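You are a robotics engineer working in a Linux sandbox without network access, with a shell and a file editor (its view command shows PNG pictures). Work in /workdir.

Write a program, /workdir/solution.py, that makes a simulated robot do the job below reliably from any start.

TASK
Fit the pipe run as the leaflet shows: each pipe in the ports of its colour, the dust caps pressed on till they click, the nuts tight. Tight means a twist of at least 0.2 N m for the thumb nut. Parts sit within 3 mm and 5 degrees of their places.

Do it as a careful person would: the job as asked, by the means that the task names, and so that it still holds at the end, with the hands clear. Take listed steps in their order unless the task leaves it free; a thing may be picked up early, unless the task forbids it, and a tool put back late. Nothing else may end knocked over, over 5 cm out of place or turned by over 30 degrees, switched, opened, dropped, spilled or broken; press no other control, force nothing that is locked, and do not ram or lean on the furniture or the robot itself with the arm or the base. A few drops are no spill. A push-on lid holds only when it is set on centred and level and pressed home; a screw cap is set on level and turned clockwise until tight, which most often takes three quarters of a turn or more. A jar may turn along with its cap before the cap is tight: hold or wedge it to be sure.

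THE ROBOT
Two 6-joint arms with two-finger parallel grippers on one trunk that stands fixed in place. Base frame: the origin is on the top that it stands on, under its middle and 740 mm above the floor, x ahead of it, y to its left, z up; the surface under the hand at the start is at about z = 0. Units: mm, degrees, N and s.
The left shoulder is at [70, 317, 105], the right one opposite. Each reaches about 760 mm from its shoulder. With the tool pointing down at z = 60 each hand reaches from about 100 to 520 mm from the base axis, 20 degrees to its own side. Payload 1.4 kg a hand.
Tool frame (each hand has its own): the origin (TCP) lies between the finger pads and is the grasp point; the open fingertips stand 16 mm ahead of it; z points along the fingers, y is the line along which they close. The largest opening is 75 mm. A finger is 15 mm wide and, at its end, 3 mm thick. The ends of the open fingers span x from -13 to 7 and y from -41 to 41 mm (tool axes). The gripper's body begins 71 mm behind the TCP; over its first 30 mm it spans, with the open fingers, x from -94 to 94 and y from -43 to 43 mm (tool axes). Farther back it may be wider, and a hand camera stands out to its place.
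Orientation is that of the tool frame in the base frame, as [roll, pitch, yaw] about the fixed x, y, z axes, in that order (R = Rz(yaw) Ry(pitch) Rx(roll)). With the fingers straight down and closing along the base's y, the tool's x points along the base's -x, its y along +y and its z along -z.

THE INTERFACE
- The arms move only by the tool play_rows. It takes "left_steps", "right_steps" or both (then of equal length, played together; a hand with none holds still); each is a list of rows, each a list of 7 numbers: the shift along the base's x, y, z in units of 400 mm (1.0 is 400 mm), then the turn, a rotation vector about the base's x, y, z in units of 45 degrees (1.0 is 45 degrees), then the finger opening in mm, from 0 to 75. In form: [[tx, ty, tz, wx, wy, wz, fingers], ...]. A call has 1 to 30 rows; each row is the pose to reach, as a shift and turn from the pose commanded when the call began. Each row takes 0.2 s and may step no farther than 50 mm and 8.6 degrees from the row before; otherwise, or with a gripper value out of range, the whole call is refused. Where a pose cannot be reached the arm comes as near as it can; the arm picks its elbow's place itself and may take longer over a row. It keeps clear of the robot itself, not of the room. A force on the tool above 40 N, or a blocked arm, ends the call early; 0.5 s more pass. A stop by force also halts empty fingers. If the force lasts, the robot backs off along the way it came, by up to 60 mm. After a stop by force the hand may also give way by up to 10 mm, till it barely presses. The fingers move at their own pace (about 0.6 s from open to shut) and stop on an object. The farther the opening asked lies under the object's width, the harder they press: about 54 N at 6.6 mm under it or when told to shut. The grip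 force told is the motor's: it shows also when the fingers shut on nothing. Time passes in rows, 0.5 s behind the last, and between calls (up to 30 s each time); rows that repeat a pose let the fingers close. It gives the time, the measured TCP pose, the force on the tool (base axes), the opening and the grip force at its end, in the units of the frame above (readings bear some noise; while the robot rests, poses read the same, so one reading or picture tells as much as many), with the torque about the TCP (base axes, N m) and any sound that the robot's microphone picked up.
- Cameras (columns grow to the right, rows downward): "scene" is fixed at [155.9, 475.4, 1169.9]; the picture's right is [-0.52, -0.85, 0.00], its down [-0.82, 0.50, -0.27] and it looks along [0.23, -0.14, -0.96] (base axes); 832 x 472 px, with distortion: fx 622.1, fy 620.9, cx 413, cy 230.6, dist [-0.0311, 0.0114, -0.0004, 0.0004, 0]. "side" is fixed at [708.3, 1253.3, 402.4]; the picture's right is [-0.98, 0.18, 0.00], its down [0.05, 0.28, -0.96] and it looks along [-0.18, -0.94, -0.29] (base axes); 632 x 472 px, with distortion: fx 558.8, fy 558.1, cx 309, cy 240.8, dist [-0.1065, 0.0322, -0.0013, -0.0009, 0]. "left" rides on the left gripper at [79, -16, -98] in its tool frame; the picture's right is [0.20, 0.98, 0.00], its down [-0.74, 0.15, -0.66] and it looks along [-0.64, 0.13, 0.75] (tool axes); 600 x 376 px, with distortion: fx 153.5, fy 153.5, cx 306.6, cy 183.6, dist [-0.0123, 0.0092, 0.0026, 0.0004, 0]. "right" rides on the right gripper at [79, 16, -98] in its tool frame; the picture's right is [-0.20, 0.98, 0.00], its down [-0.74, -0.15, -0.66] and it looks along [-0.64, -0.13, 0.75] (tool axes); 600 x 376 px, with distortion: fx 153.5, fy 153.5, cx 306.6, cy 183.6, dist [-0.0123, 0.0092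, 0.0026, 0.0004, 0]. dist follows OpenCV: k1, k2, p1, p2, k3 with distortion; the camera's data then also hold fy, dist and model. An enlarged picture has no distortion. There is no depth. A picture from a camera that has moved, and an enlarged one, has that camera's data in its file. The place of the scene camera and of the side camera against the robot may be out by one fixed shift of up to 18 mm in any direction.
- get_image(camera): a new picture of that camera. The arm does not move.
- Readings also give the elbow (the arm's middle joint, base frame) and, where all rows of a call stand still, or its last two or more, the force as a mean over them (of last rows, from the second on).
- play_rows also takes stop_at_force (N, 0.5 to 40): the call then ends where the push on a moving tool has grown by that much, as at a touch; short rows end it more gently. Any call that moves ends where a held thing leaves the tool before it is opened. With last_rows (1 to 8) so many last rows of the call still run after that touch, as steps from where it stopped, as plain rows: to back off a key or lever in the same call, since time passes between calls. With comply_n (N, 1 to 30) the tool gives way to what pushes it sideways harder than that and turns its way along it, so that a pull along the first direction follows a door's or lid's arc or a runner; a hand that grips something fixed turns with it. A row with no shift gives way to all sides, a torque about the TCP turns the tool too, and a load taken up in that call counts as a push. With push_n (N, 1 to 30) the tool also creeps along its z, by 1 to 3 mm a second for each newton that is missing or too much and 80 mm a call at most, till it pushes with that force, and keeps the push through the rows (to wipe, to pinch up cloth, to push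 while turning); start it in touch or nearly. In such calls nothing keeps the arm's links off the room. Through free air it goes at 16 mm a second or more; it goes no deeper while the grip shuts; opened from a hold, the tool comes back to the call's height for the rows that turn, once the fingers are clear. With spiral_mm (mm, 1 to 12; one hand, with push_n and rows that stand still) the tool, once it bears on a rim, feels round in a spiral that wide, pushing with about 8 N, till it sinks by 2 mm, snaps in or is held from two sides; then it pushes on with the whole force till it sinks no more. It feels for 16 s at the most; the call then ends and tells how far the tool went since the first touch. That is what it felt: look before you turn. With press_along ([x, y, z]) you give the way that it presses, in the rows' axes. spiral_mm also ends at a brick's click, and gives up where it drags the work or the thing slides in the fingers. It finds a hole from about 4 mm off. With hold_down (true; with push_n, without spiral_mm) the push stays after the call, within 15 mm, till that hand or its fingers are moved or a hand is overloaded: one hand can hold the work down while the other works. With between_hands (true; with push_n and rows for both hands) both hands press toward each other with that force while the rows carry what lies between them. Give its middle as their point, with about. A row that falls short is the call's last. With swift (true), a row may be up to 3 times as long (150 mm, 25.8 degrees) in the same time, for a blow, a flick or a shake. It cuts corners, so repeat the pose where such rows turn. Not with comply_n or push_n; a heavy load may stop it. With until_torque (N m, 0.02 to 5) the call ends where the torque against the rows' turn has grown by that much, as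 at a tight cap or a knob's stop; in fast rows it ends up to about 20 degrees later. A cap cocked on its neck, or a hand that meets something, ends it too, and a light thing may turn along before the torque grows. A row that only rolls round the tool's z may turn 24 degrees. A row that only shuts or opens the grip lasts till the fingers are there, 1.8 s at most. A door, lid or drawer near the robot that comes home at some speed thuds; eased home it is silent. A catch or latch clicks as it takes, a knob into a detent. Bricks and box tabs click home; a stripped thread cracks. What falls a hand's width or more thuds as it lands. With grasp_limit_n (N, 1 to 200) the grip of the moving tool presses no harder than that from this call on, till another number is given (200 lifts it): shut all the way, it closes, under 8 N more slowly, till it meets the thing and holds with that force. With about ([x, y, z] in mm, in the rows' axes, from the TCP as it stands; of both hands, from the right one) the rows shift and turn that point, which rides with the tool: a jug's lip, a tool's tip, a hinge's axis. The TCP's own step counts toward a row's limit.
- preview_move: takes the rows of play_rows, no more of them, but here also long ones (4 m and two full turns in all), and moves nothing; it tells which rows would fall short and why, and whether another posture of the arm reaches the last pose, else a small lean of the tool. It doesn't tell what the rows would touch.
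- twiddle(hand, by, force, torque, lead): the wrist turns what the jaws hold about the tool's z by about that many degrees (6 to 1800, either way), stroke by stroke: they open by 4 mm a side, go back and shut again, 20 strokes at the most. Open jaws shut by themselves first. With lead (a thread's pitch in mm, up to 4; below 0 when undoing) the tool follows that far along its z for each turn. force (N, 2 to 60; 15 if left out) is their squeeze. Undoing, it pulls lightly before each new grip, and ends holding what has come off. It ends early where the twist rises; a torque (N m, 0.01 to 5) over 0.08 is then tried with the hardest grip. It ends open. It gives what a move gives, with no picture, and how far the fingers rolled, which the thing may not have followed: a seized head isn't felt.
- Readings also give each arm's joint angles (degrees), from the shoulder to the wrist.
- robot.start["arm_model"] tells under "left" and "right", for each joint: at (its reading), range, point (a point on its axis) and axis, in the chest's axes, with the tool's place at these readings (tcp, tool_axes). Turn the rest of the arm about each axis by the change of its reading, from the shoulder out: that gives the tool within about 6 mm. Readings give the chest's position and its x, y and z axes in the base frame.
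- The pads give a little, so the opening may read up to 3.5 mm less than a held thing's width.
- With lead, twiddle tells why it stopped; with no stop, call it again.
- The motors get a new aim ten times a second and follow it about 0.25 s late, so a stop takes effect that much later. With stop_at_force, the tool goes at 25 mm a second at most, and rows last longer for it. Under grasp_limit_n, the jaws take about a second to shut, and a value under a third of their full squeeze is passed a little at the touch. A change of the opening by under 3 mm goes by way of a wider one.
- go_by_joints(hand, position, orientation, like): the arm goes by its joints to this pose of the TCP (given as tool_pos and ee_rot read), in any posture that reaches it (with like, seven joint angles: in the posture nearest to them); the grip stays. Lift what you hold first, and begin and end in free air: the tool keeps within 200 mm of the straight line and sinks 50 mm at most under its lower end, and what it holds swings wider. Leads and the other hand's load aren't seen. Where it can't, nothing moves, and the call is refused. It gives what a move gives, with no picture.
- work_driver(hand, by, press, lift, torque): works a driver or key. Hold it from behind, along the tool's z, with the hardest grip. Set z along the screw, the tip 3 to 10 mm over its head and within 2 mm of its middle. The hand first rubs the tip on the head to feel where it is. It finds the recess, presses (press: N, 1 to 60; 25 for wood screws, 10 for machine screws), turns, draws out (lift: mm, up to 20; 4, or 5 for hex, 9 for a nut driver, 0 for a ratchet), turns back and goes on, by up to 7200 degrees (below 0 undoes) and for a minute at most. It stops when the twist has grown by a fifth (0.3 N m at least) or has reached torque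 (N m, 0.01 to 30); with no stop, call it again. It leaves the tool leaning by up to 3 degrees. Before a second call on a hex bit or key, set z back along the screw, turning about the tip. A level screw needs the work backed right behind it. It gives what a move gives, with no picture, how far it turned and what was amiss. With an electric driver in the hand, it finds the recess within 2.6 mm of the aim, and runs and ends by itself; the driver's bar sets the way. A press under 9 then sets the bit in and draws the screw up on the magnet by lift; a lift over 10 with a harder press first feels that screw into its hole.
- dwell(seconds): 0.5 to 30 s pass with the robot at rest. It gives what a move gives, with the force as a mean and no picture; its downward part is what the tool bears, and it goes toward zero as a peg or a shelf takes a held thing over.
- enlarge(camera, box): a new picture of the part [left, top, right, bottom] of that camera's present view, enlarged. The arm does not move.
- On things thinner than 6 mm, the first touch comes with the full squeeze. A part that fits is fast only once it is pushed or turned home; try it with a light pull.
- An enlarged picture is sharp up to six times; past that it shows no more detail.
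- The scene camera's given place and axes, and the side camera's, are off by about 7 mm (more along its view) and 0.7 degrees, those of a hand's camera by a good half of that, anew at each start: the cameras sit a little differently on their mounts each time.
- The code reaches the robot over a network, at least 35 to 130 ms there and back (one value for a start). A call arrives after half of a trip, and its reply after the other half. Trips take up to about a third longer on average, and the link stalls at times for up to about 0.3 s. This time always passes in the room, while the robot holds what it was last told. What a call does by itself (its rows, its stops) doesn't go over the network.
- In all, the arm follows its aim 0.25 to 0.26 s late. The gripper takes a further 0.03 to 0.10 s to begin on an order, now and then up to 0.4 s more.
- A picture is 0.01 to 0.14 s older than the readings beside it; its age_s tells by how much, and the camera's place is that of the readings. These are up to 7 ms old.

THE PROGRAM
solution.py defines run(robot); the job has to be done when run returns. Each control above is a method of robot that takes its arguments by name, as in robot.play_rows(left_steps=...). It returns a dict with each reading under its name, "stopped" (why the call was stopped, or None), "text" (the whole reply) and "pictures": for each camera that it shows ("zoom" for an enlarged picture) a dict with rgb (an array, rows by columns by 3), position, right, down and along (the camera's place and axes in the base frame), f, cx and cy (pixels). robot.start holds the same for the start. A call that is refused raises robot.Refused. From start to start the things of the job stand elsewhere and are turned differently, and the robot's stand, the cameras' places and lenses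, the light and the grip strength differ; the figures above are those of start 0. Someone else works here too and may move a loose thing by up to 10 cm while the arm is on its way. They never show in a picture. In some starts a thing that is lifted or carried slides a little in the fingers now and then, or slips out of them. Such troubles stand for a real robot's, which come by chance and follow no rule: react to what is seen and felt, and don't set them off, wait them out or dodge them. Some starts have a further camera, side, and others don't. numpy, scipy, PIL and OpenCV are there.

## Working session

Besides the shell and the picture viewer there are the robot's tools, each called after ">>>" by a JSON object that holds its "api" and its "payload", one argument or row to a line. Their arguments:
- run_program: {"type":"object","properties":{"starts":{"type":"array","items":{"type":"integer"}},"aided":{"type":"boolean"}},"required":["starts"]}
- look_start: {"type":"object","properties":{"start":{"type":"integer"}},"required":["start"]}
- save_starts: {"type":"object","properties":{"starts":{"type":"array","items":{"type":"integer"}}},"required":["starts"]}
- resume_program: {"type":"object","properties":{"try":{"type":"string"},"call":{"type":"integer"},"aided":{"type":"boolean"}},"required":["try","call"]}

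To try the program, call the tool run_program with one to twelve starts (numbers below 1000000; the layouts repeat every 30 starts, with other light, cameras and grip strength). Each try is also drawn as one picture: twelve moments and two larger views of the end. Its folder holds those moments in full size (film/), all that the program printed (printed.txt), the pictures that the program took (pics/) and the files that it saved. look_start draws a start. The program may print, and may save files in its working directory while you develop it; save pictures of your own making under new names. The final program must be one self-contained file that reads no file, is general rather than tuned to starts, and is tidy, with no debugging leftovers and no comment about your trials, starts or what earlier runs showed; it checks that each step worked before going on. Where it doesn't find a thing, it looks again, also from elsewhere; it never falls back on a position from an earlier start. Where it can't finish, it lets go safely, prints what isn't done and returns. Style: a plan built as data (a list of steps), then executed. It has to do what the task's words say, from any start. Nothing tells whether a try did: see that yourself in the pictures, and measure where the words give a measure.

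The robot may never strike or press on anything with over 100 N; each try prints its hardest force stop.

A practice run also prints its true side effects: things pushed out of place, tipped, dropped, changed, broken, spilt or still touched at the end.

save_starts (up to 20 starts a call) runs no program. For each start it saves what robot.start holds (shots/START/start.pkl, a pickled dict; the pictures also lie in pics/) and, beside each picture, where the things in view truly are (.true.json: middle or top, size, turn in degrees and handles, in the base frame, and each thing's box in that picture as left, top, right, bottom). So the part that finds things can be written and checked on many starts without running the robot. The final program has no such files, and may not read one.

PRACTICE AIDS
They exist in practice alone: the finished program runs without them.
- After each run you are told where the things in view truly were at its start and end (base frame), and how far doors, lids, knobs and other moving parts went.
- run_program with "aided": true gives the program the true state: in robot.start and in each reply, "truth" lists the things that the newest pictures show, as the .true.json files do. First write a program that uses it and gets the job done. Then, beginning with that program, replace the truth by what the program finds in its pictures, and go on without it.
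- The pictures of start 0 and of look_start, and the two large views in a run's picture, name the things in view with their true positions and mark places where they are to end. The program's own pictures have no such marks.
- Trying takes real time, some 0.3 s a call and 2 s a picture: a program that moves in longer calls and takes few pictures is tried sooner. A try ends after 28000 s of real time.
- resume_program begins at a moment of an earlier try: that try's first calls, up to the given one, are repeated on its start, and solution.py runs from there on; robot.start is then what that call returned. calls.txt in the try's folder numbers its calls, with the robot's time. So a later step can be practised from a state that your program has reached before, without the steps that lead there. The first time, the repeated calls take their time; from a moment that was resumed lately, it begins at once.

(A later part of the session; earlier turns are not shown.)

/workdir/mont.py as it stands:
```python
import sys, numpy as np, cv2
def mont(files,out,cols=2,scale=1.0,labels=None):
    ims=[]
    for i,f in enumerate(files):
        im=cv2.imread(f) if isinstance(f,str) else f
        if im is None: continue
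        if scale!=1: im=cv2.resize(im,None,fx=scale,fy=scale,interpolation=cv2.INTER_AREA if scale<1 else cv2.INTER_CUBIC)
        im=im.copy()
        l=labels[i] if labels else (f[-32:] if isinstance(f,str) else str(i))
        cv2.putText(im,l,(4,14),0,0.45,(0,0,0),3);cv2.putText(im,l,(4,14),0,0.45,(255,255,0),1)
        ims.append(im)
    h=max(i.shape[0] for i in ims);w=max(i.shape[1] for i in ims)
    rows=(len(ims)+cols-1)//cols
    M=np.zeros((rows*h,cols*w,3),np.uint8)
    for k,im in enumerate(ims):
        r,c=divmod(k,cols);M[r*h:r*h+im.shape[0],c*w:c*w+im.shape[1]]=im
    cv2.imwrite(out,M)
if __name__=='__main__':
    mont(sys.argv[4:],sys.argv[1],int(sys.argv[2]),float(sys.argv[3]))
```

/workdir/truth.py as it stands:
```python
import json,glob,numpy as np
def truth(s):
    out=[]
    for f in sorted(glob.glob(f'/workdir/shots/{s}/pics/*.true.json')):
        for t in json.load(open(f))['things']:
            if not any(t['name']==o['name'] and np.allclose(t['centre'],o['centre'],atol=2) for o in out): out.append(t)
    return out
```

```bash
cd /workdir; cat src/h_plan.py src/i_skills.py src/y_dbg.py e6.py build.py view.py t21.py t19.py mock.py ed.py
```

```text
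# ---------------------------------------------------------------- choosing how to take a thing and where to put it

SIDE_ROOM, LET_GO = 7.0, 4.5
LOOK_FROM, LIFT = 50.0, 28.0


class Holds:
    """Every way in which one arm could hold a thing at one pose: a cost for each turn of the thing and each grip.

    The hand must be able to go up by rise, to draw back by back and to turn the thing by rolls.
    Whether there is room for that is checked only on demand."""

    def __init__(self, space, kind, T, rise=LIFT, back=LOOK_FROM, usable=True, rolls=()):
        self.space, self.poses = space, T @ kind.turns
        self.tools = self.poses[:, None] @ kind.grips
        stages = [self.tools, backed(self.tools, back / 2), backed(self.tools, back), raised(self.tools, rise / 2),
                  raised(self.tools, rise)] + [self.poses[:, None] @ flat_pose(0, 0, 0, roll) @ kind.grips for roll in rolls]
        self.joints = space.arm.joints(np.array(stages))
        room = joint_room(self.joints).min(0)
        steady = np.abs(self.joints - self.joints[0]).max((0, -1)) < 90
        reach = np.linalg.norm(self.tools[..., :2, 3] - arm_foot(space.arm.hand)[:2], axis=-1)
        cost = np.maximum(0, 12 - room) / 4 + (reach / 400) ** 2 + np.abs(self.joints[0, ..., 5]) / 200
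        self.cost = np.where((room > 1.5) & steady & usable, cost, np.inf)
        self.checked = np.zeros(self.cost.shape, bool)

    def check(self, grip):
        """Adds the cost of a tight fit to the best turn for this grip, and tells whether that had been done before."""
        at = self.cost[:, grip].argmin(), grip
        if self.checked[at]:
            return True
        self.checked[at], least = True, np.inf
        for q in self.joints[(slice(None),) + at]:
            gap, above_bench = self.space.gaps(q)
            least = min(least, gap, 3 * above_bench)
            if least < 0.5:
                break
        self.cost[at] += np.inf if least < 0.5 else 0.7 * max(0.0, 7 - least)
        return False


class Carry:
    """One arm takes a thing from where it lies and brings it to a pose."""

    def __init__(self, kind, start, end, limit=np.inf):
        self.arm, self.cost = start.space.arm, np.inf
        for _ in range(600):
            total = kind.grip_costs + start.cost.min(0) + end.cost.min(0)
            best = total.argmin()
            if total[best] >= limit:
                return
            if start.check(best) and end.check(best):
                self.cost, self.grip = total[best], kind.grips[best]
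                self.turn, self.goal = kind.turns[start.cost[:, best].argmin()], end.poses[end.cost[:, best].argmin()]
                return


class Planner:
    """Finds the best way to bring one thing to its seat: straight there, or by way of a free spot on the bench."""

    def __init__(self, scene, fixture, thing, seat):
        self.scene, self.fixture, self.thing, self.kind = scene, fixture, thing, thing.kind
        self.open = [Space(scene, arm, thing.kind.width + 2 * SIDE_ROOM, thing) for arm in scene.arms]
        self.narrow = [Space(scene, arm, thing.kind.width + 2 * LET_GO, thing) for arm in scene.arms]
        self.starts = [Holds(space, self.kind, thing.where()) for space in self.open]
        goal = fixture.where() @ seat.pose
        self.ends = [Holds(space, self.kind, goal, seat.rise + 14, LIFT, self.kind.square, seat.rolls) for space in self.narrow]

    def cheapest(self, starts, ends, limit=np.inf):
        return min((Carry(self.kind, start, end, limit) for start, end in zip(starts, ends)), key=lambda carry: carry.cost)

    def free_spots(self, count):
        """Some upright poses on the bench with room all round."""
        chance, found = np.random.default_rng(count), []
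        points = place(self.fixture.where(), np.c_[BENCH_AREA, np.zeros(len(BENCH_AREA))])
        reach = np.min([np.linalg.norm(points - arm_foot(arm.hand), axis=1) for arm in self.scene.arms], 0)
        points = points[(reach > 170) & (reach < 470) & (BENCH_AREA[:, 1] > -270)]
        for x, y, _ in points[chance.integers(len(points), size=8 * count)]:
            T = flat_pose(x, y, self.kind.stand, chance.uniform(0, 180))
            if len(found) < count and self.open[0].obstacles.gap(place_balls(T, self.kind.balls)) > 18:
                found.append(T)
        return found

    def best(self):
        """The carry to do now, and whether it ends at the seat."""
        direct = self.cheapest(self.starts, self.ends)
        first, limit = None, direct.cost - 7
        for count in (60, 240):
            if limit < 4 or (count > 60 and np.isfinite(limit)):
                break
            for T in self.free_spots(count):
                between = [Holds(space, self.kind, T) for space in self.open]
                onward = self.cheapest(between, self.ends, limit - 1)
                there = self.cheapest(self.starts, between, limit - onward.cost) if onward.cost < limit else onward
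                if there.cost + onward.cost < limit:
                    first, limit = there, there.cost + onward.cost
        dbg("plan", self.kind.name, "direct", direct.arm.hand, direct.cost, "relay", first and (first.arm.hand, limit, first.cost))  #dbg
        if first is None and not np.isfinite(direct.cost):
            raise Trouble(f"no way found to bring the {self.kind.name} to its place")
        return (direct, True) if first is None else (first, False)


class Seat:
    """Where a part ends up on the base plate, from how far above that it is guided, and what turns it needs room for."""

    def __init__(self, x, y, z, yaw, rise, rolls=()):
        self.pose, self.rise, self.rolls = flat_pose(x, y, z, yaw), rise, rolls


CAP_SEAT = PORT_TOP
BLOCK_SEAT = {"black": PEDESTAL_TOP, "brown": PEDESTAL_TOP + 18, "cream": PEDESTAL_TOP + 42}
NUT_SEAT = BLOCK_SEAT["cream"] + BLOCK_HEIGHT["cream"]
CORNERS = [(-1, 1), (1, 1), (-1, -1), (1, -1)]


def cap_seats():
    return [("cap", Seat(sx * NIPPLE[0], sy * NIPPLE[1], CAP_SEAT, 0, NIPPLE_TOP - CAP_SEAT)) for sx, sy in CORNERS]


def block_seats(colour):
    return [(colour, Seat(x, 0, BLOCK_SEAT[colour], 90, STUD_TOP - BLOCK_SEAT[colour])) for x in (-STUD[0], STUD[0])]


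def pipe_seats(*colours):
    return [(c, Seat(0, PORTS[c][1], PORT_FLOOR + pipe_height(c), 0, PORT_TOP - PORT_FLOOR)) for c in colours]


def nut_seats():
    return [("nut", Seat(sx * STUD[0], sy * STUD[1], NUT_SEAT, 0, STUD_TOP - NUT_SEAT, (-30, -60))) for sx, sy in CORNERS]


# ---------------------------------------------------------------- handling the parts

class Lost(Trouble):
    """A thing is not where it was believed to be."""


class Fitter(Lookout):
    """Picks the parts up and fits them."""

    def pick_up(self, thing, carry):
        arm, kind = carry.arm, thing.kind

        def grasp():
            return thing.where() @ carry.turn @ carry.grip

        arm.set_grip(kind.width + 2 * SIDE_ROOM)
        self.travel(arm, arm.joints(backed(grasp(), LOOK_FROM)))
        for _ in range(3):
            self.scene.loosen(thing, resting_spread(kind, 3, 1.5) * (1, 1, 0.1, 0.3, 0.1, 1))
            if not self.correct(arm, thing, [self.snap(arm, thing)], coloured=True):
                raise Lost(f"the {kind.name} is not where it was")
            if np.linalg.norm(backed(grasp(), LOOK_FROM)[:3, 3] - arm.where()[:3, 3]) < 6:
                break
            arm.glide(backed(grasp(), LOOK_FROM))
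        arm.glide(backed(grasp(), 30), backed(grasp(), 1), stride=10)
        for _ in range(3):
            miss = nudge_of(inv(arm.where()) @ grasp())
            dbg("grasp miss", miss)  #dbg
            if np.linalg.norm(miss[:3] * (0.7, 0.7, 1)) < 1.2:
                break
            arm.trim(0.8 * (arm.joints(grasp()) - arm.q))
        off = nudge_of(inv(arm.where()) @ grasp()) * (1, 0, 1, kind.stand > 0, 1, 0)
        arm.set_grip(0)
        dbg("closed", arm.width, arm.squeeze, "off", off)  #dbg
        if abs(arm.width - kind.width + 1) > 3.5:
            arm.set_grip(kind.width + 2 * SIDE_ROOM)
            arm.glide(backed(arm.where(), LOOK_FROM))
            raise Lost(f"the fingers missed the {kind.name}")
        held = nudge(off) @ inv(carry.grip)
        to_part = carry_over(inv(held))
        spread = to_part @ spread_of(1.0, 0.3, 0.8, 0.5, 1.2, 0.5) @ to_part.T + spread_of(0, 0, 0, 2.5 * (kind.stand > 0), 0, 0)
        self.scene.put(thing, held, arm, spread)
        arm.glide(raised(arm.where(), LIFT), stride=CREEP)

    def misses(self, arm, thing, goal, q=None):
        """How far each tip of the held thing lies from where it is to end, in the goal's axes."""
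        tips = thing.kind.tips
        return place(inv(self.fixture.where() @ goal) @ arm.where(q) @ thing.pose, tips) - tips

    def tool_at(self, thing, goal, height):
        return raised(self.fixture.where() @ goal, height) @ inv(thing.pose)

    def aim(self, arm, thing, goal, height):
        """Looks at the held thing and at its seat, which lies about this far beneath it."""
        at = self.fixture.where() @ goal
        wide = self.snap(arm, self.fixture, np.vstack([thing.kind.around(at, 45), thing.kind.around(thing.where(), 5)]))
        close = self.snap(arm, thing)
        seen = self.correct(arm, thing, [close], 0.3)
        return self.correct(arm, self.fixture, [wide], 0.3) and seen

    def step_to(self, arm, thing, goal, height):
        """One small move toward having the tips this far above their ends, made with the joints that are best at it."""
        miss = self.misses(arm, thing, goal)
        rates = np.stack([(self.misses(arm, thing, goal, arm.q + 0.1 * joint) - miss) / 0.1 for joint in np.eye(6)], -1)
        weight = np.array([1.0, 1.0, 0.5])
        A, b = (rates * weight[:, None]).reshape(-1, 6), ((height * UP - miss) * weight).ravel()
        cost = np.diag([30, 0.3, 4, 0.3, 0.3, 0.1]) ** 2
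        change = np.linalg.solve(A.T @ A + cost, A.T @ b)
        arm.trim(change)
        now = self.misses(arm, thing, goal)
        dbg("step", height, "change", change, "miss", now.ravel(), "lag", arm.aim - arm.q, "F", arm.force, arm.heard[-60:] if "ound" in arm.heard else "")  #dbg
        return now

    def seat(self, thing, carry, seat):
        arm, kind = carry.arm, thing.kind
        goal = inv(self.fixture.where()) @ carry.goal
        self.travel(arm, arm.joints(self.tool_at(thing, goal, seat.rise + 14)))
        self.aim(arm, thing, goal, seat.rise + 14)
        arm.glide(self.tool_at(thing, goal, seat.rise + 5), stride=CREEP)
        self.aim(arm, thing, goal, seat.rise + 5)
        dbg("hover", self.misses(arm, thing, goal).ravel())  #dbg
        for _ in range(5):
            miss = self.step_to(arm, thing, goal, seat.rise + 2.5)
            if np.abs(miss[:, :2]).max() < 0.3:
                break
        self.aim(arm, thing, goal, seat.rise + 2.5)
        dbg("hover", self.misses(arm, thing, goal).ravel())  #dbg
        for _ in range(10):
            miss = self.step_to(arm, thing, goal, miss[:, 2].mean() - 2)
            if miss[:, 2].max() < seat.rise - 4:
                break
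        self.snap(arm, thing)
        if miss[:, 2].max() > seat.rise - 3:
            raise Trouble(f"the {kind.name} does not go in")
        if miss[:, 2].mean() > 6:
            arm.glide(self.tool_at(thing, goal, 3), stride=CREEP)
        for _ in range(14):
            before = self.misses(arm, thing, goal)[:, 2].mean()
            miss = self.step_to(arm, thing, goal, before - 3)
            if "click" in arm.heard or arm.force[2] > (28 if kind.round else 10):
                break
        self.snap(arm, thing)
        self.scene.put(thing, goal, self.fixture, spread_of(0.5, 0.5, 0.7, 0.3, 0.3, 0.3))
        arm.trim(np.zeros(6))
        arm.set_grip(kind.width + 2 * LET_GO)
        arm.glide(backed(arm.where(), LIFT))
        self.correct(arm, thing, [self.snap(arm, thing)])

    def set_down(self, thing, carry):
        arm, kind = carry.arm, thing.kind
        self.travel(arm, arm.joints(raised(carry.goal, LIFT) @ inv(thing.pose)))
        self.correct(arm, thing, [self.snap(arm, thing)], 0.3)
        arm.glide(raised(carry.goal, LIFT - 10) @ inv(thing.pose), raised(carry.goal, -2) @ inv(thing.pose), stride=CREEP)
        T = thing.where()
        dbg("set down", nudge_of(inv(carry.goal) @ T))  #dbg
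        self.scene.put(thing, flat_pose(*T[:2, 3], kind.stand, yaw_of(T)), None, resting_spread(kind, 2, 1))
        arm.set_grip(kind.width + 2 * SIDE_ROOM)
        arm.glide(backed(arm.where(), LOOK_FROM))

    def fit(self, key, seat):
        for _ in range(3):
            things = [p for p in self.parts if p.kind is KINDS[key] and p.parent is None]
            plans = []
            for thing in things:
                try:
                    plans.append((thing, *Planner(self.scene, self.fixture, thing, seat).best()))
                except Trouble:
                    pass
                if plans and plans[-1][2]:
                    break
            thing, carry, final = plans[-1]
            dbg("carry", carry.arm.hand, turn_of(carry.grip[:3, :3] @ TOOL_DOWN), carry.grip[:3, 3])  #dbg
            self.pick_up(thing, carry)
            if final:
                return self.seat(thing, carry, seat)
            self.set_down(thing, carry)


# ---------------------------------------------------------------- development only
import pickle, time, base64, zlib, traceback
np.set_printoptions(precision=2, suppress=True, linewidth=220)
DBG = dict(calls=0, pics=0, t=0.0, notes=[], lines=[], plays=[], snaps={}, wall=time.time())


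class Counted:
    def __init__(self, robot):
        self._robot, self.start, self.Refused = robot, robot.start, robot.Refused

    def __getattr__(self, name):
        def call(**k):
            DBG["calls"] += 1
            r = getattr(self._robot, name)(**k)
            DBG["t"] = r.get("t", DBG["t"])
            return r
        return call


def dbg(*a):
    def f(x):
        if isinstance(x, (float, np.floating)): return f"{x:.2f}"
        if isinstance(x, tuple): return "(" + " ".join(map(f, x)) + ")"
        return str(x)
    DBG["lines"].append(f"[{DBG['calls']} {DBG['t']:.0f}s] " + " ".join(map(f, a)))


def dbg_play(arm, reply):
    DBG["plays"].append(dict(call=DBG["calls"], h=arm.hand, t=reply["t"], aim=arm.aim.copy(), q=arm.q.copy(), force=arm.force, moment=reply.get(arm.hand + "_moment"), width=arm.width,
                             squeeze=arm.squeeze, text=reply["text"], T=arm.where()))


def dbg_picture(picture):
    DBG["pics"] += 1
    picture.index, picture.call = DBG["pics"], DBG["calls"]


def dbg_fit(tag, job, arm, thing, pictures, fit, seen, guess=None):
    guess = thing.where() if guess is None else guess
    dbg(tag, arm.hand[0], thing.kind.name, "pic", [p.call for p in pictures], "ok" if seen else "NO", "sup", fit.support, "n", int(fit.count), "moved", nudge_of(inv(guess) @ fit.pose).round(1),
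        "at", fit.pose[:3, 3].round())
    DBG["notes"].append(dict(tag=tag, call=DBG["calls"], h=arm.hand, kind=thing.kind.name, pics=[p.call for p in pictures], camera=arm.camera(), guess=guess, pose=fit.pose, seen=seen,
                             support=fit.support, count=fit.count, width=arm.width, tool=arm.where(), q=arm.q.copy(), gain=arm.gain, spread=getattr(fit, "spread", None),
                             others=[(t.kind.name, t.where()) for t in job.scene.things if t is not thing]))


def all_kinds():
    return {k.name: k for k in list(KINDS.values()) + [FIXTURE, TRAY, LEAFLET, ROOM]}


class Saver(pickle.Pickler):
    def persistent_id(self, o):
        if isinstance(o, Kind): return "K" + o.name
        if isinstance(o, Counted): return "R"
        if isinstance(o, Picture): return "P" + zlib.compress(pickle.dumps({k: v for k, v in vars(o).items() if k not in ("rgb", "features", "slopes")})).hex()
        if isinstance(o, type) and o.__name__ in globals() and globals()[o.__name__] is o and hasattr(o, "__dict__") and o.__module__ == Kind.__module__: return "C" + o.__name__


def dbg_snap(job, label):
    import io
    b = io.BytesIO(); Saver(b, 2).dump(job)
    DBG["snaps"][DBG["calls"]] = (label, zlib.compress(b.getvalue()))
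    dbg("SNAP", label)
    dbg_save()


def dbg_load(data, robot):
    import io

    class Loader(pickle.Unpickler):
        def persistent_load(self, k):
            if k[0] == "K": return all_kinds()[k[1:]]
            if k[0] == "C": return globals()[k[1:]]
            if k[0] == "P":
                p = Picture.__new__(Picture); vars(p).update(pickle.loads(zlib.decompress(bytes.fromhex(k[1:])))); p.rgb = np.zeros((376, 600, 3), np.uint8); return p
            return robot
    return Loader(io.BytesIO(zlib.decompress(data))).load()


def dbg_save():
    open("log.txt", "w").write("\n".join(DBG["lines"]) + "\n")
    pickle.dump({k: DBG[k] for k in ("notes", "plays", "snaps")}, open("log.pkl", "wb"))

def run(robot):
    robot=Counted(robot)
    try:
        if RESUME: job=dbg_load(RESUME,robot)
        else:
            job=Fitter(robot);job.parts=[Thing(KINDS[k],np.eye(4)) for k in ['cap']*4+['nut']*4+list(BLOCK_HEIGHT)*2+list(PORTS)]
            job.get_bearings();job.survey();job.todo=cap_seats()[:2]+block_seats('black')+pipe_seats('red','yellow')
        while job.todo:
            dbg_snap(job,job.todo[0][0]);job.fit(*job.todo.pop(0))
    except Exception: print(traceback.format_exc()[-500:])
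    print(DBG['t'],DBG['pics'],time.time()-DBG['wall'])
    dbg_save()
import sys,glob,pickle,base64
# python3 build.py [tail.py|final] [rundir call]: library + tail -> solution.py ; with rundir+call embeds that snapshot as RESUME
a=sys.argv[1:];final=a[:1]==['final']
files=sorted(glob.glob('/workdir/src/[a-%s]_*.py'%('x' if final else 'y')))
src=''.join(open(f).read() for f in files)
if not final:
    if len(a)>2:
        S=pickle.load(open(f'/workdir/runs/{a[1]}/log.pkl','rb'))['snaps'][int(a[2])];print(S[0])
        src+=f"\nRESUME = base64.b64decode({base64.b64encode(S[1])!r})\nDBG['calls'] = {int(a[2])}\n"
    else: src+="\nRESUME = None\n"
src+=open(a[0] if a and not final else '/workdir/src/z_run.py').read()
if final: src=''.join(l for l in src.splitlines(True) if '#dbg' not in l)
open('/workdir/solution.py','w').write(src);compile(src,'solution.py','exec');print(len(src.splitlines()),'lines')
# python3 view.py rundir [filter words...] : overlays of logged fits -> v/a.png ; options c=cols s=scale n=from:to raw
from dev import *
def run_log(r): return pickle.load(open(f'/workdir/runs/{r}/log.pkl','rb'))
def run_pic(r,call):
    F=sorted(glob.glob(f'/workdir/runs/{r}/pics/*_zoom.png'),key=lambda f:int(os.path.basename(f).split('_')[0]))
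    C=[int(l.split()[0]) for l in open(f'/workdir/runs/{r}/calls.txt') if 'enlarge' in l]
    return Picture(load(F[C.index(call)-len(C)]))
def overlay(r,n,k=0,raw=False,scale=1):
    p=run_pic(r,n['pics'][k]);K=all_kinds();solids=gripper_solids(n['width']) if n['kind']=='fingers' else K[n['kind']].solids
    others=[(K[a].solids,T) for a,T in n['others'] if a!='room']+([] if n['kind']=='fingers' else [(gripper_solids(n['width']),n['tool'])])
    if raw: return cv2.resize(p.rgb[...,::-1],None,fx=scale,fy=scale,interpolation=cv2.INTER_CUBIC)
    return draw(p,n['camera'],solids,n['pose'],others,scale,col=(255,0,255) if n['seen'] else (255,255,0),spacing=7)
if __name__=='__main__':
    r=sys.argv[1];o=dict(a.split('=') for a in sys.argv[2:] if '=' in a);w=[a for a in sys.argv[2:] if '=' not in a and a!='raw']
    lo,hi=map(int,o.get('n','0:99999').split(':'))
    N=[n for n in run_log(r)['notes'] if lo<=n['call']<=hi and all(any(y in n['tag']+' '+n['kind']+(' ok' if n['seen'] else ' NO') for y in x.split('|')) for x in w)][:int(o.get('m',24))]
    sc=float(o.get('s',0.6));ims=[];lab=[]
    for n in N:
        for k in range(len(n['pics'])):
            ims.append(overlay(r,n,k,'raw' in sys.argv,max(1,sc)));lab.append(f"{n['pics'][k]} {n['kind']} {n['support']:.2f}")
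    mont(ims,'/workdir/v/a.png',int(o.get('c',4)),min(sc,1),lab);print(len(ims))
# dry run of the skills with the kinematic mock and vision switched off
from t19 import *
for s in map(int,sys.argv[1:]):
    job=true_job(s,Fitter);m=job.arms[0].robot._robot
    for a in job.arms: m.q[a.hand]=a.q.copy();a.anchor()
    job.correct=lambda *a,**k:True
    pr=m.play_rows
    def play_rows(**k):
        r=pr(**k)
        for h in SIDE:
            if r[h+'_grip_width']==0: r[h+'_grip_width']=job.cur.width-1
        return r
    m.play_rows=play_rows
    for k,seat in cap_seats()[:1]+block_seats('black')+pipe_seats('red'):
        job.cur=KINDS[k];job.fit(k,seat)
    del job.correct,job.cur;os.chdir('/tmp');dbg_snap(job,'x');j=dbg_load(list(DBG['snaps'].values())[-1][1],None)
    print('\n'.join(DBG['lines'][:22]),m.t,m.n)
# offline: plan all steps on true layouts
from dev import *
from mock import Mock
def true_job(s,cls=None):
    job=(cls or Lookout)(Counted(Mock(s)));sc=job.scene
    sc.put(job.fixture,true_base(s),None,spread_of(1,1,1,.1,.1,.1))
    sc.put(Thing(ROOM,np.eye(4)),np.eye(4),job.fixture,np.zeros((6,6)));sc.put(job.tray,TRAY_PLACE,job.fixture,np.zeros((6,6)));sc.put(job.leaflet,shifted(LEAFLET_PLACE,(0,-8,0)),job.fixture,np.zeros((6,6)))
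    for a in job.arms:
        a.q=a.rest=np.r_[a.q[0],HOME[1:]]
    for a in job.arms:
        sp=Space(sc,a,OPEN);a.q=a.rest=max([np.r_[o*SIDE[a.hand],HOME[1:]] for o in (90,60,120,30,0)],key=sp.gap)
    for n,T,tilt in true_things(s):
        t=Thing(KINDS[n],T);job.parts.append(t);sc.put(t,T,None,spread_of(1,1,1,.1,.1,.1))
    return job
if __name__=='__main__':
  for s in map(int,sys.argv[1:]):
    job=true_job(s);out=[];t0=time.time()
    for k,seat in cap_seats()[:1]+block_seats('black')+pipe_seats('yellow','blue','red')+block_seats('brown')+pipe_seats('purple','green')+block_seats('cream')+nut_seats():
        th=[p for p in job.parts if p.kind is KINDS[k] and p.parent is None][0];txt=k[:3]+':'
        try:
            for i in range(3):
                c,final=Planner(job.scene,job.fixture,th,seat).best()
                d=turn_of(c.grip[:3,:3]@TOOL_DOWN);txt+=f"{c.arm.hand[0]}{c.cost:.0f}"+(f"({d[0]:.0f},{d[1]:.0f})" if np.abs(d).max()>12 else '')+('' if final else '>')
                th.pose=c.goal
                if final: break
        except Trouble as e: txt+='FAIL'
        th.pose,th.parent=seat.pose,job.fixture;out.append(txt)
    print(s,f'{time.time()-t0:.0f}s',' '.join(out),flush=True)
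# kinematic stand-in for the robot: checks row limits, no physics, blank pictures
from dev import *
class Mock:
    class Refused(Exception): pass
    def __init__(s,start):
        s.start=pickle.load(open(f'/workdir/shots/{start}/start.pkl','rb'));s.t=0;s.n=0
        s.q={h:joints_of(h,s.start[h+'_joint angles']) for h in SIDE};s.cmd={h:forward(h,s.q[h]) for h in SIDE};s.w={h:75 for h in SIDE}
    def reply(s):
        r=dict(t=s.t,stopped=None,text='');s.n+=1
        for h in SIDE:
            T=forward(h,s.q[h]);q=s.q[h];k=-SIDE[h]
            r.update({h+'_tool_pos':T[:3,3].round(1),h+'_ee_rot':Rotation.from_matrix(T[:3,:3]).as_euler('xyz',degrees=True).round(1),h+'_joint angles':np.round([k*q[0],q[1],0,q[2],q[3],90-k*q[4],-k*q[5]],1),h+'_grip_width':s.w[h],h+'_grasp_force':0,h+'_force':[0,0,0],h+'_moment':[0,0,0]})
        return r
    def go(s,h,T):
        s.cmd[h]=T;c=inverse(h,T);s.q[h]=np.clip(s.q[h],c-FRICTION_LAG*.9,c+FRICTION_LAG*.9)
    def go_by_joints(s,hand,position,orientation):
        s.go(hand,pose(position,Rotation.from_euler('xyz',orientation,degrees=True).as_matrix()));return s.reply()
    def play_rows(s,left_steps=None,right_steps=None,**k):
        for h,rows in (('left',left_steps),('right',right_steps)):
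            if rows is None: continue
            assert 1<=len(rows)<=30;O=s.cmd[h]
            for r in rows:
                T=pose(O[:3,3]+np.array(r[:3])*400,turn(np.array(r[3:6])*45)@O[:3,:3]);d=nudge_of(inv(s.cmd[h])@T)
                assert np.linalg.norm(d[:3])<=50 and np.linalg.norm(d[3:])<=8.6,d
                s.go(h,T);s.w[h]=r[6];s.t+=.2
        s.t+=.6;return s.reply()
    def get_image(s,camera): return dict(pictures={camera:s.start['pictures'][camera]})
    def enlarge(s,camera,box): return dict(pictures={'zoom':s.start['pictures'][camera]})
if __name__=='__main__':
    ns={};exec(open('/workdir/solution.py').read(),ns);os.makedirs('/tmp/mock',exist_ok=True);os.chdir('/tmp/mock')
    for st in sys.argv[1:]:
        m=Mock(int(st));ns['run'](m);print(st,m.t,m.n)
def sub(f,a,b,all=False):
    f='/workdir/src/'+f if '/' not in f else f
    s=open(f).read(); assert a in s,(f,a); open(f,'w').write(s.replace(a,b) if all else s.replace(a,b,1))
def cut(f,a,b,new):
    "replace from the start of a up to (not including) b"
    f='/workdir/src/'+f if '/' not in f else f
    s=open(f).read(); i=s.index(a); j=s.index(b,i+1) if b else len(s); open(f,'w').write(s[:i]+new+s[j:])
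```

View /workdir/start0/pics/000_scene.png

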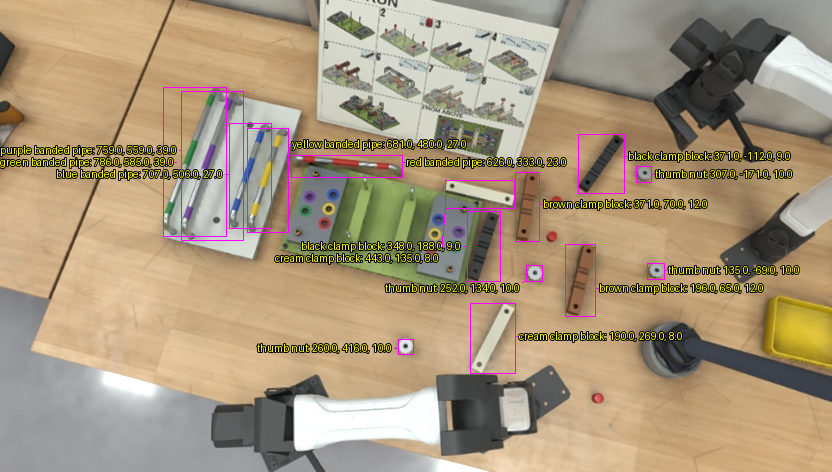

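```bash
cd /workdir; cat dev.py; sed -n '/SNAP cap/,$p' runs/010_start2/log.txt | cut -c1-250 | head -75
```

```text
import pickle,sys,json,glob,time,os
for f in sorted(glob.glob('/workdir/src/[a-y]_*.py')): exec(compile(open(f).read(),f,'exec'))
from mont import mont
np.set_printoptions(precision=2,suppress=True,linewidth=200)
def load(f):
    f=f[:-4] if f.endswith('.png') else f
    c=json.load(open(f+'.json'));c['rgb']=cv2.imread(f+'.png')[...,::-1].copy();return c
def draw(p,camera,solids,T,others=(),scale=2,im=None,col=(255,0,255),spacing=5):
    if im is None: im=cv2.resize(p.rgb[...,::-1],None,fx=scale,fy=scale,interpolation=cv2.INTER_CUBIC)
    e=Edges(p,camera,solids,T,others,spacing)
    if len(e.points):
      for u,v in p.pixels(place(inv(camera)@T,e.points)): cv2.circle(im,(int(((u+.5)*scale-.5)*16),int(((v+.5)*scale-.5)*16)),12,col,-1,cv2.LINE_AA,4)
    return im
def plot(series,w=300,h=260,title='',line=True):
    im=np.full((h,w,3),255,np.uint8);X=np.concatenate([s[0] for s in series]);Y=np.concatenate([s[1] for s in series])
    x0,x1,y0,y1=X.min(),X.max()+1e-9,Y.min(),Y.max()+1e-9
    for (x,y),c in zip(series,[(200,0,0),(0,140,255),(0,150,0),(0,0,220),(150,0,150),(0,0,0)]):
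        P=np.c_[10+(np.array(x)-x0)/(x1-x0)*(w-20),h-25-(np.array(y)-y0)/(y1-y0)*(h-45)].astype(np.int32)
        if line: cv2.polylines(im,[P],False,c,1,cv2.LINE_AA)
        for p in P: cv2.circle(im,tuple(map(int,p)),2,c,-1)
    cv2.putText(im,f'{title} x {x0:.2f}..{x1:.2f} y {y0:.2f}..{y1:.2f}',(3,h-6),0,.4,(0,0,0),1,cv2.LINE_AA);return im
def LOG(s,run='008'):
    L=pickle.load(open(f'/workdir/runs/{run}_start{s}/log.pkl','rb'))
    for l in L:
        for d in l['pics']: d['rgb']=cv2.imdecode(d['rgb'],1)
    return L
from truth import truth
def true_things(s):
    out=[]
    for t in truth(s):
        n=t['name'].split();c=t['centre'];yaw=t['yaw']+(90 if t['size'][1]>t['size'][0]+5 else 0)
        if 'pipe' in n: out.append((n[0],flat_pose(c[0],c[1],t['foot_top_z'][0]+pipe_height(n[0]),yaw),t['tilt']))
        else: out.append((n[0] if 'block' in n else n[1],flat_pose(c[0],c[1],0,yaw),t['tilt']))
    return out
def true_base(s):
    G=[T for n,T,_ in true_things(s) if n=='green'][0]
    return G@flat_pose(-35.5,-390,-G[2,3],-90)
[57 74s] SNAP cap
[57 74s] plan dust cap direct right 5.25 relay None
[57 74s] carry right [0. 0. 0.] [ 0.   0.  20.5]
[61 90s] shows dust cap (0.48 1.00) (0.00 1.00)
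[61 90s] correct r dust cap pic [61] ok sup 0.66 n 53 moved [-0.3 -3.8  0.1  0.   0.  -0. ] at [ 383. -611.    0.]
[62 93s] grasp miss [1.19 1.14 3.69 0.48 0.37 0.31]
[63 94s] grasp miss [ 0.99  1.94 -1.07 -0.18  0.35  0.22]
[64 95s] grasp miss [ 0.92  2.27 -2.41 -0.71  0.41 -0.02]
[66 98s] closed 16.90 54.90 off [-1.2   0.   -1.62 -0.   -0.31  0.  ]
[71 106s] correct r dust cap pic [71] ok sup 0.40 n 70 moved [ 0.3  0.1 -0.1  0.  -0.2 -0. ] at [362. -68.  56.]
[71 106s] correct r base plate pic [70] ok sup 0.79 n 856 moved [ 5.2  6.6  3.7 -0.2 -0.2 -0. ] at [ 311. -224.    4.]
[74 108s] correct r dust cap pic [74] ok sup 0.35 n 70 moved [ 0.1 -0.  -0.1  0.  -0.2  0. ] at [363. -71.  50.]
[74 108s] correct r base plate pic [73] ok sup 0.81 n 829 moved [-0.1  0.1 -0.2 -0.  -0.   0.1] at [ 305. -220.   -0.]
[74 108s] hover [-0.9  -0.96 16.95]
[75 110s] step 14.80 change [-0.    0.3  -0.   -0.32 -0.07 -0.29] miss [ 0.05  0.3  16.02] lag [-0.32  1.25  0.55 -0.47 -0.66 -0.73] F [-0.5 -0.3  2.4] 
[76 111s] step 14.80 change [-0.    0.19  0.    0.01 -0.04  0.06] miss [-0.18 -0.   13.42] lag [-0.32  1.05  0.51 -0.43 -0.51  0.65] F [-1.4 -0.8  1.6] 
[78 111s] correct r dust cap pic [78] ok sup 0.37 n 70 moved [ 0.1 -0.  -0.1  0.  -0.2  0. ] at [364. -70.  46.]
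[78 111s] correct r base plate pic [77] ok sup 0.80 n 826 moved [ 0.   0.2 -0.   0.  -0.   0. ] at [ 305. -220.    0.]
[78 111s] hover [-0.2  -0.07 13.42]
[79 113s] step 11.42 change [-0.    0.3   0.   -0.1  -0.04 -0.07] miss [-0.21  0.07 10.61] lag [-0.32  0.92  0.51 -0.44 -0.55 -0.42] F [-2.  -0.2  2. ] 
[80 114s] step 8.61 change [-0.    0.29  0.   -0.08 -0.06 -0.02] miss [ 0.4  -0.21  9.06] lag [-0.25  1.21  0.18 -0.14 -0.56 -0.42] F [0.4 0.8 2.4] 
[81 116s] step 7.06 change [ 0.    0.32  0.   -0.03  0.11 -0.2 ] miss [ 0.44 -0.02  8.54] lag [-0.25  1.42  0.21 -0.14  0.71 -0.58] F [-1.2 -0.4  2.3] 
[82 117s] step 6.54 change [ 0.    0.32  0.    0.    0.1  -0.13] miss [ 0.02 -0.31  4.33] lag [-0.25  1.08  0.21 -0.14  0.8  -0.35] F [-3.4 -2.6  0.7] 
[84 118s] step 1.33 change [ 0.    0.45  0.   -0.13  0.05 -0.24] miss [ 0.16 -0.09  2.21] lag [-0.25  1.17  0.28 -0.63  0.86 -0.63] F [ 0.1 -1.2  2.4] 
[85 119s] step -0.79 change [ 0.    0.46  0.   -0.09  0.04 -0.17] miss [0.35 0.03 1.58] lag [-0.24  1.63  0.15 -0.53  0.51 -0.79] F [ 0.2 -0.3  2.2] 
[86 121s] step -1.42 change [ 0.    0.46  0.   -0.05  0.06 -0.15] miss [ 0.17 -0.07 -0.08] lag [-0.24  1.83  0.15 -0.58  0.57 -0.75] F [-2.6 -2.4  3.2] 
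[87 122s] step -3.08 change [ 0.    0.46  0.   -0.09  0.04 -0.17] miss [ 0.72 -0.19  0.  ] lag [-0.17  2.28  0.19 -0.67  0.51 -0.89] F [-2.6 -2.2  4.1] 
[88 123s] step -3.00 change [ 0.    0.48  0.   -0.02  0.18 -0.27] miss [ 0.69  0.06 -0.29] lag [-0.17  2.63  0.3  -0.57  0.67 -0.85] F [-3.7 -4.4  5.9] 
[89 124s] step -3.29 change [ 0.    0.47  0.    0.    0.13 -0.18] miss [ 0.25  0.19 -1.54] lag [-0.17  2.53  0.85 -0.98  0.69 -0.89] F [-5.3 -4.4  4.9] 
[90 126s] step -4.54 change [ 0.    0.46  0.   -0.05  0.02 -0.09] miss [-0.06  0.49 -1.53] lag [-0.13  2.97  0.58 -1.04  0.3  -0.95] F [-3.4 -2.8  6.9] 
[91 127s] step -4.53 change [-0.    0.45  0.   -0.06 -0.1   0.04] miss [-0.12  0.31 -1.61] lag [-0.13  3.19  0.87 -1.39 -0.69  0.49] F [-5.2 -3.3  6.9] 
[92 128s] step -4.61 change [-0.    0.44  0.   -0.09 -0.08 -0.01] miss [-0.09  0.28 -1.66] lag [-0.13  3.63  0.58 -1.48 -0.78  0.43] F [-4.8 -2.3  8.5] 
[93 129s] step -4.66 change [-0.    0.45  0.   -0.09 -0.07 -0.02] miss [-0.03  0.28 -2.19] lag [-0.13  3.71  0.98 -1.91 -0.85  0.35] F [-5.1 -4.5  9.1] 
[94 130s] step -5.19 change [-0.    0.45  0.   -0.08 -0.06 -0.03] miss [ 0.02  0.33 -2.03] lag [-0.13  3.74  1.24 -2.59 -0.91  0.31] F [-5.5 -5.4 10.6] 
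[95 132s] step -5.03 change [-0.    0.45  0.   -0.07 -0.06 -0.02] miss [-0.    0.4  -2.04] lag [-0.13  3.76  1.2  -3.15 -1.07 -0.25] F [-6.4 -4.6 11.2] 
[96 133s] step -5.04 change [-0.    0.45  0.   -0.06 -0.07  0.01] miss [-0.12  0.51 -2.16] lag [-0.13  3.72  1.26 -3.83 -1.21 -0.35] F [-5.9 -4.3  9.9] 
[97 134s] step -5.16 change [-0.    0.44  0.   -0.06 -0.12  0.06] miss [-0.03  0.04 -2.28] lag [-0.06  3.77  1.11 -4.38 -1.43  0.07] F [-3.9 -3.7 10.6] 
[102 138s] correct r dust cap pic [102] ok sup 0.70 n 61 moved [-1.   0.1 -0.8  0.   0.   0. ] at [363. -70.  32.]
[102 138s] SNAP cap
[102 138s] plan dust cap direct right 6.90 relay None
[102 138s] carry right [  0. -20.   0.] [-3.08  0.   21.93]
[106 148s] shows dust cap (0.48 1.00) (0.00 1.00)
[106 148s] correct r dust cap pic [106] ok sup 0.53 n 60 moved [-1.1  0.3 -2.1  0.2  0.1  0.1] at [ 388. -701.   -2.]
[108 149s] shows dust cap (0.44 1.00) (0.00 1.00)
[108 149s] correct r dust cap pic [108] ok sup 0.61 n 64 moved [-0.9 -2.4 -0.7  0.  -0.   0. ] at [ 387. -704.   -1.]
[109 152s] grasp miss [ 1.73 -0.54  5.1   0.12  0.39  0.35]
[110 153s] grasp miss [ 1.45  0.17  0.19  0.01  0.39 -0.03]
[111 154s] closed 16.70 54.40 off [ 1.45  0.    0.19  0.    0.39 -0.  ]
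[116 161s] correct r dust cap pic [116] ok sup 0.46 n 63 moved [ 0.6 -0.2  0.7 -0.2 -0.1 -0. ] at [ 367. -367.   58.]
[116 161s] correct r base plate pic [115] ok sup 0.81 n 649 moved [ 0.7 -1.8  0.9 -0.   0.   0.1] at [ 303. -221.    1.]
[119 163s] correct r dust cap pic [119] ok sup 0.43 n 62 moved [ 0.1 -0.1 -0.1 -0.1  0.1 -0. ] at [ 367. -367.   50.]
[119 163s] correct r base plate pic [118] ok sup 0.82 n 662 moved [-0.5 -0.1 -0.3 -0.  -0.1 -0.1] at [ 305. -220.   -0.]
[119 163s] hover [-0.62 -0.21 16.28]
[120 164s] step 14.80 change [ 0.    0.3   0.   -0.2   0.05 -0.09] miss [-0.01  0.19 14.91] lag [-0.32  0.6   0.62 -0.9   0.76 -0.65] F [-0.6  0.1  2.4] 
[122 164s] correct r dust cap pic [122] ok sup 0.45 n 63 moved [ 0.1 -0.1 -0.  -0.   0.1 -0. ] at [ 368. -367.   48.]
[122 164s] correct r base plate pic [121] ok sup 0.82 n 663 moved [ 0.  -0.2 -0.2 -0.1 -0.1  0.1] at [ 304. -220.   -0.]
[122 164s] hover [-0.02  0.02 15.06]
[123 166s] step 12.91 change [-0.    0.41  0.   -0.09 -0.    0.02] miss [ 1.14 -0.03 15.15] lag [-0.31  1.02  0.54 -0.7   0.5  -0.46] F [-1.  -0.3  2.9] 
[124 167s] step 13.15 change [-0.    0.35  0.    0.18 -0.01  0.  ] miss [ 0.75  0.02 12.98] lag [-0.31  0.95  0.54  0.72  0.5  -0.42] F [-0.4 -0.3  2.6] 
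[125 168s] step 10.98 change [-0.    0.36  0.    0.08 -0.01  0.02] miss [ 0.26  0.09 10.74] lag [-0.31  0.9   0.53  0.81  0.49 -0.42] F [-0.8  0.4  1.9] 
[126 170s] step 8.74 change [-0.    0.38  0.   -0.03 -0.02  0.05] miss [ 0.19  0.09 10.35] lag [-0.31  1.21  0.53  0.47  0.49  0.64] F [-1.2  0.3  1.6] 
[127 171s] step 8.35 change [-0.    0.38  0.   -0.05 -0.02  0.05] miss [0.11 0.1  9.93] lag [-0.31  1.51  0.53 -0.59  0.49  0.69] F [-3.   1.1  4.2] 
[128 172s] step 7.93 change [-0.    0.38  0.   -0.07 -0.02  0.05] miss [0.16 0.04 9.73] lag [-0.3   1.84  0.54 -0.65  0.47  0.69] F [-4.7  1.   5.3] 
[129 173s] step 7.73 change [-0.    0.38  0.   -0.05 -0.01  0.03] miss [ 2.15 -0.08  2.39] lag [-0.3   0.72  0.55  0.09  0.47  0.45] F [-0.4  0.5  1.5] 
[131 175s] step -0.54 change [-0.    0.52  0.    0.31 -0.01 -0.01] miss [ 1.9  -0.47  1.07] lag [-0.23  0.98  0.55  0.9   0.42  0.24] F [-0.2  1.   1.1] 
[132 176s] step -1.93 change [ 0.    0.53  0.    0.28  0.07 -0.18] miss [ 1.73 -0.42 -0.54] lag [-0.23  1.18  0.56  1.2   0.66 -0.73] F [-1.6  0.3  2.2] 
[133 177s] step -3.54 change [ 0.    0.53  0.    0.23  0.06 -0.16] miss [ 1.83 -0.11 -0.54] lag [-0.23  1.71  0.56  1.46  0.69 -0.65] F [-0.4 -0.5  3.3] 
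[134 178s] step -3.54 change [ 0.    0.53  0.    0.26  0.   -0.02] miss [ 1.84 -0.08 -1.24] lag [-0.23  2.08  0.6   1.72  0.51 -0.47] F [-4.7  0.6  5.2] 
[135 180s] step -4.24 change [-0.    0.53  0.    0.26 -0.01 -0.01] miss [ 2.68 -0.18 -2.06] lag [-0.21  2.11  0.97  1.77  0.51 -0.43] F [-3.7  0.8  6.3] 
[136 181s] step -5.06 change [ 0.    0.51  0.    0.44  0.   -0.04] miss [ 2.47 -0.16 -1.94] lag [-0.21  2.48  0.78  1.95  0.51 -0.47] F [-4.7  0.   6.7] 
[137 182s] step -4.94 change [ 0.    0.52  0.    0.4   0.   -0.04] miss [ 2.18 -0.11 -2.23] lag [-0.21  2.53  1.1   1.73  0.51 -0.42] F [-4.6  1.1  7.6] 
[138 183s] step -5.23 change [ 0.    0.53  0.    0.33 -0.   -0.02] miss [ 2.18 -0.04 -2.14] lag [-0.21  2.93  0.76  1.85  0.51 -0.34] F [-5.   1.5  8.3] 
[139 184s] step -5.14 change [-0.    0.53  0.    0.33 -0.02  0.01] miss [ 2.2  -0.04 -2.17] lag [-0.21  3.07  1.04  1.69  0.51 -0.33] F [-4.8  0.8  9.6] 
[140 186s] step -5.17 change [-0.    0.53  0.    0.33 -0.02  0.02] miss [ 2.02 -0.03 -2.3 ] lag [-0.21  3.07  1.21  1.3   0.51 -0.33] F [-5.2  1.8 10.2] 
[141 187s] step -5.30 change [-0.    0.53  0.    0.29 -0.02  0.02] miss [ 2.03 -0.03 -2.33] lag [-0.21  3.22  1.04  1.1   0.51 -0.33] F [-5.6  1.9  9.8] 
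```

```bash
cd /workdir; grep -n "dust cap" runs/010_start5/log.txt | cut -c1-200 | head -30; python3 view.py 010_start5 cap s=0.6 m=12
```

```text
34:[39 43s] shows dust cap (0.98 1.00) (0.00 1.00)
35:[39 43s] identify r dust cap pic [39] ok sup 0.69 n 28 moved [-3.  -3.2 -1.2  0.   0.  -0. ] at [ 445. -205.   -1.]
36:[40 43s] shows dust cap (0.97 1.00) (0.00 0.67)
37:[40 43s] identify r dust cap pic [40] ok sup 0.69 n 27 moved [-4.1  3.5 -1.2  0.  -0.1 -0. ] at [ 389. -459.   -1.]
45:[54 75s] shows dust cap (0.96 1.00) (0.00 1.00)
46:[54 75s] identify r dust cap pic [54] ok sup 0.68 n 33 moved [-0.4  2.2 -0.9  0.   0.  -0. ] at [ 414. -521.   -1.]
47:[55 75s] shows dust cap (0.09 1.00) (0.00 1.00)
48:[55 75s] identify r dust cap pic [55] NO sup 0.73 n 31 moved [-1.5  7.1 -1.3 -0.  -0.  -0. ] at [ 228. -486.   -1.]
50:[80 129s] shows dust cap (0.13 1.00) (0.00 1.00)
51:[80 129s] identify r dust cap pic [80] NO sup 0.74 n 29 moved [-6.2 -2.3 -0.3  0.  -0.1 -0. ] at [ 226. -487.   -0.]
53:[102 182s] shows dust cap (0.51 1.00) (0.00 1.00)
54:[102 182s] identify r dust cap pic [102] ok sup 0.73 n 26 moved [-4.2 -3.2 -0.6  0.  -0.  -0. ] at [ 230. -480.   -1.]
56:[102 182s] plan dust cap direct right 8.01 relay None
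58:[106 194s] shows dust cap (0.28 1.00) (0.00 0.75)
59:[106 194s] correct r dust cap pic [106] NO sup 0.54 n 55 moved [ 2.7 -1.5 -2.4  0.1  0.1  0.1] at [ 446. -207.   -2.]
7
```

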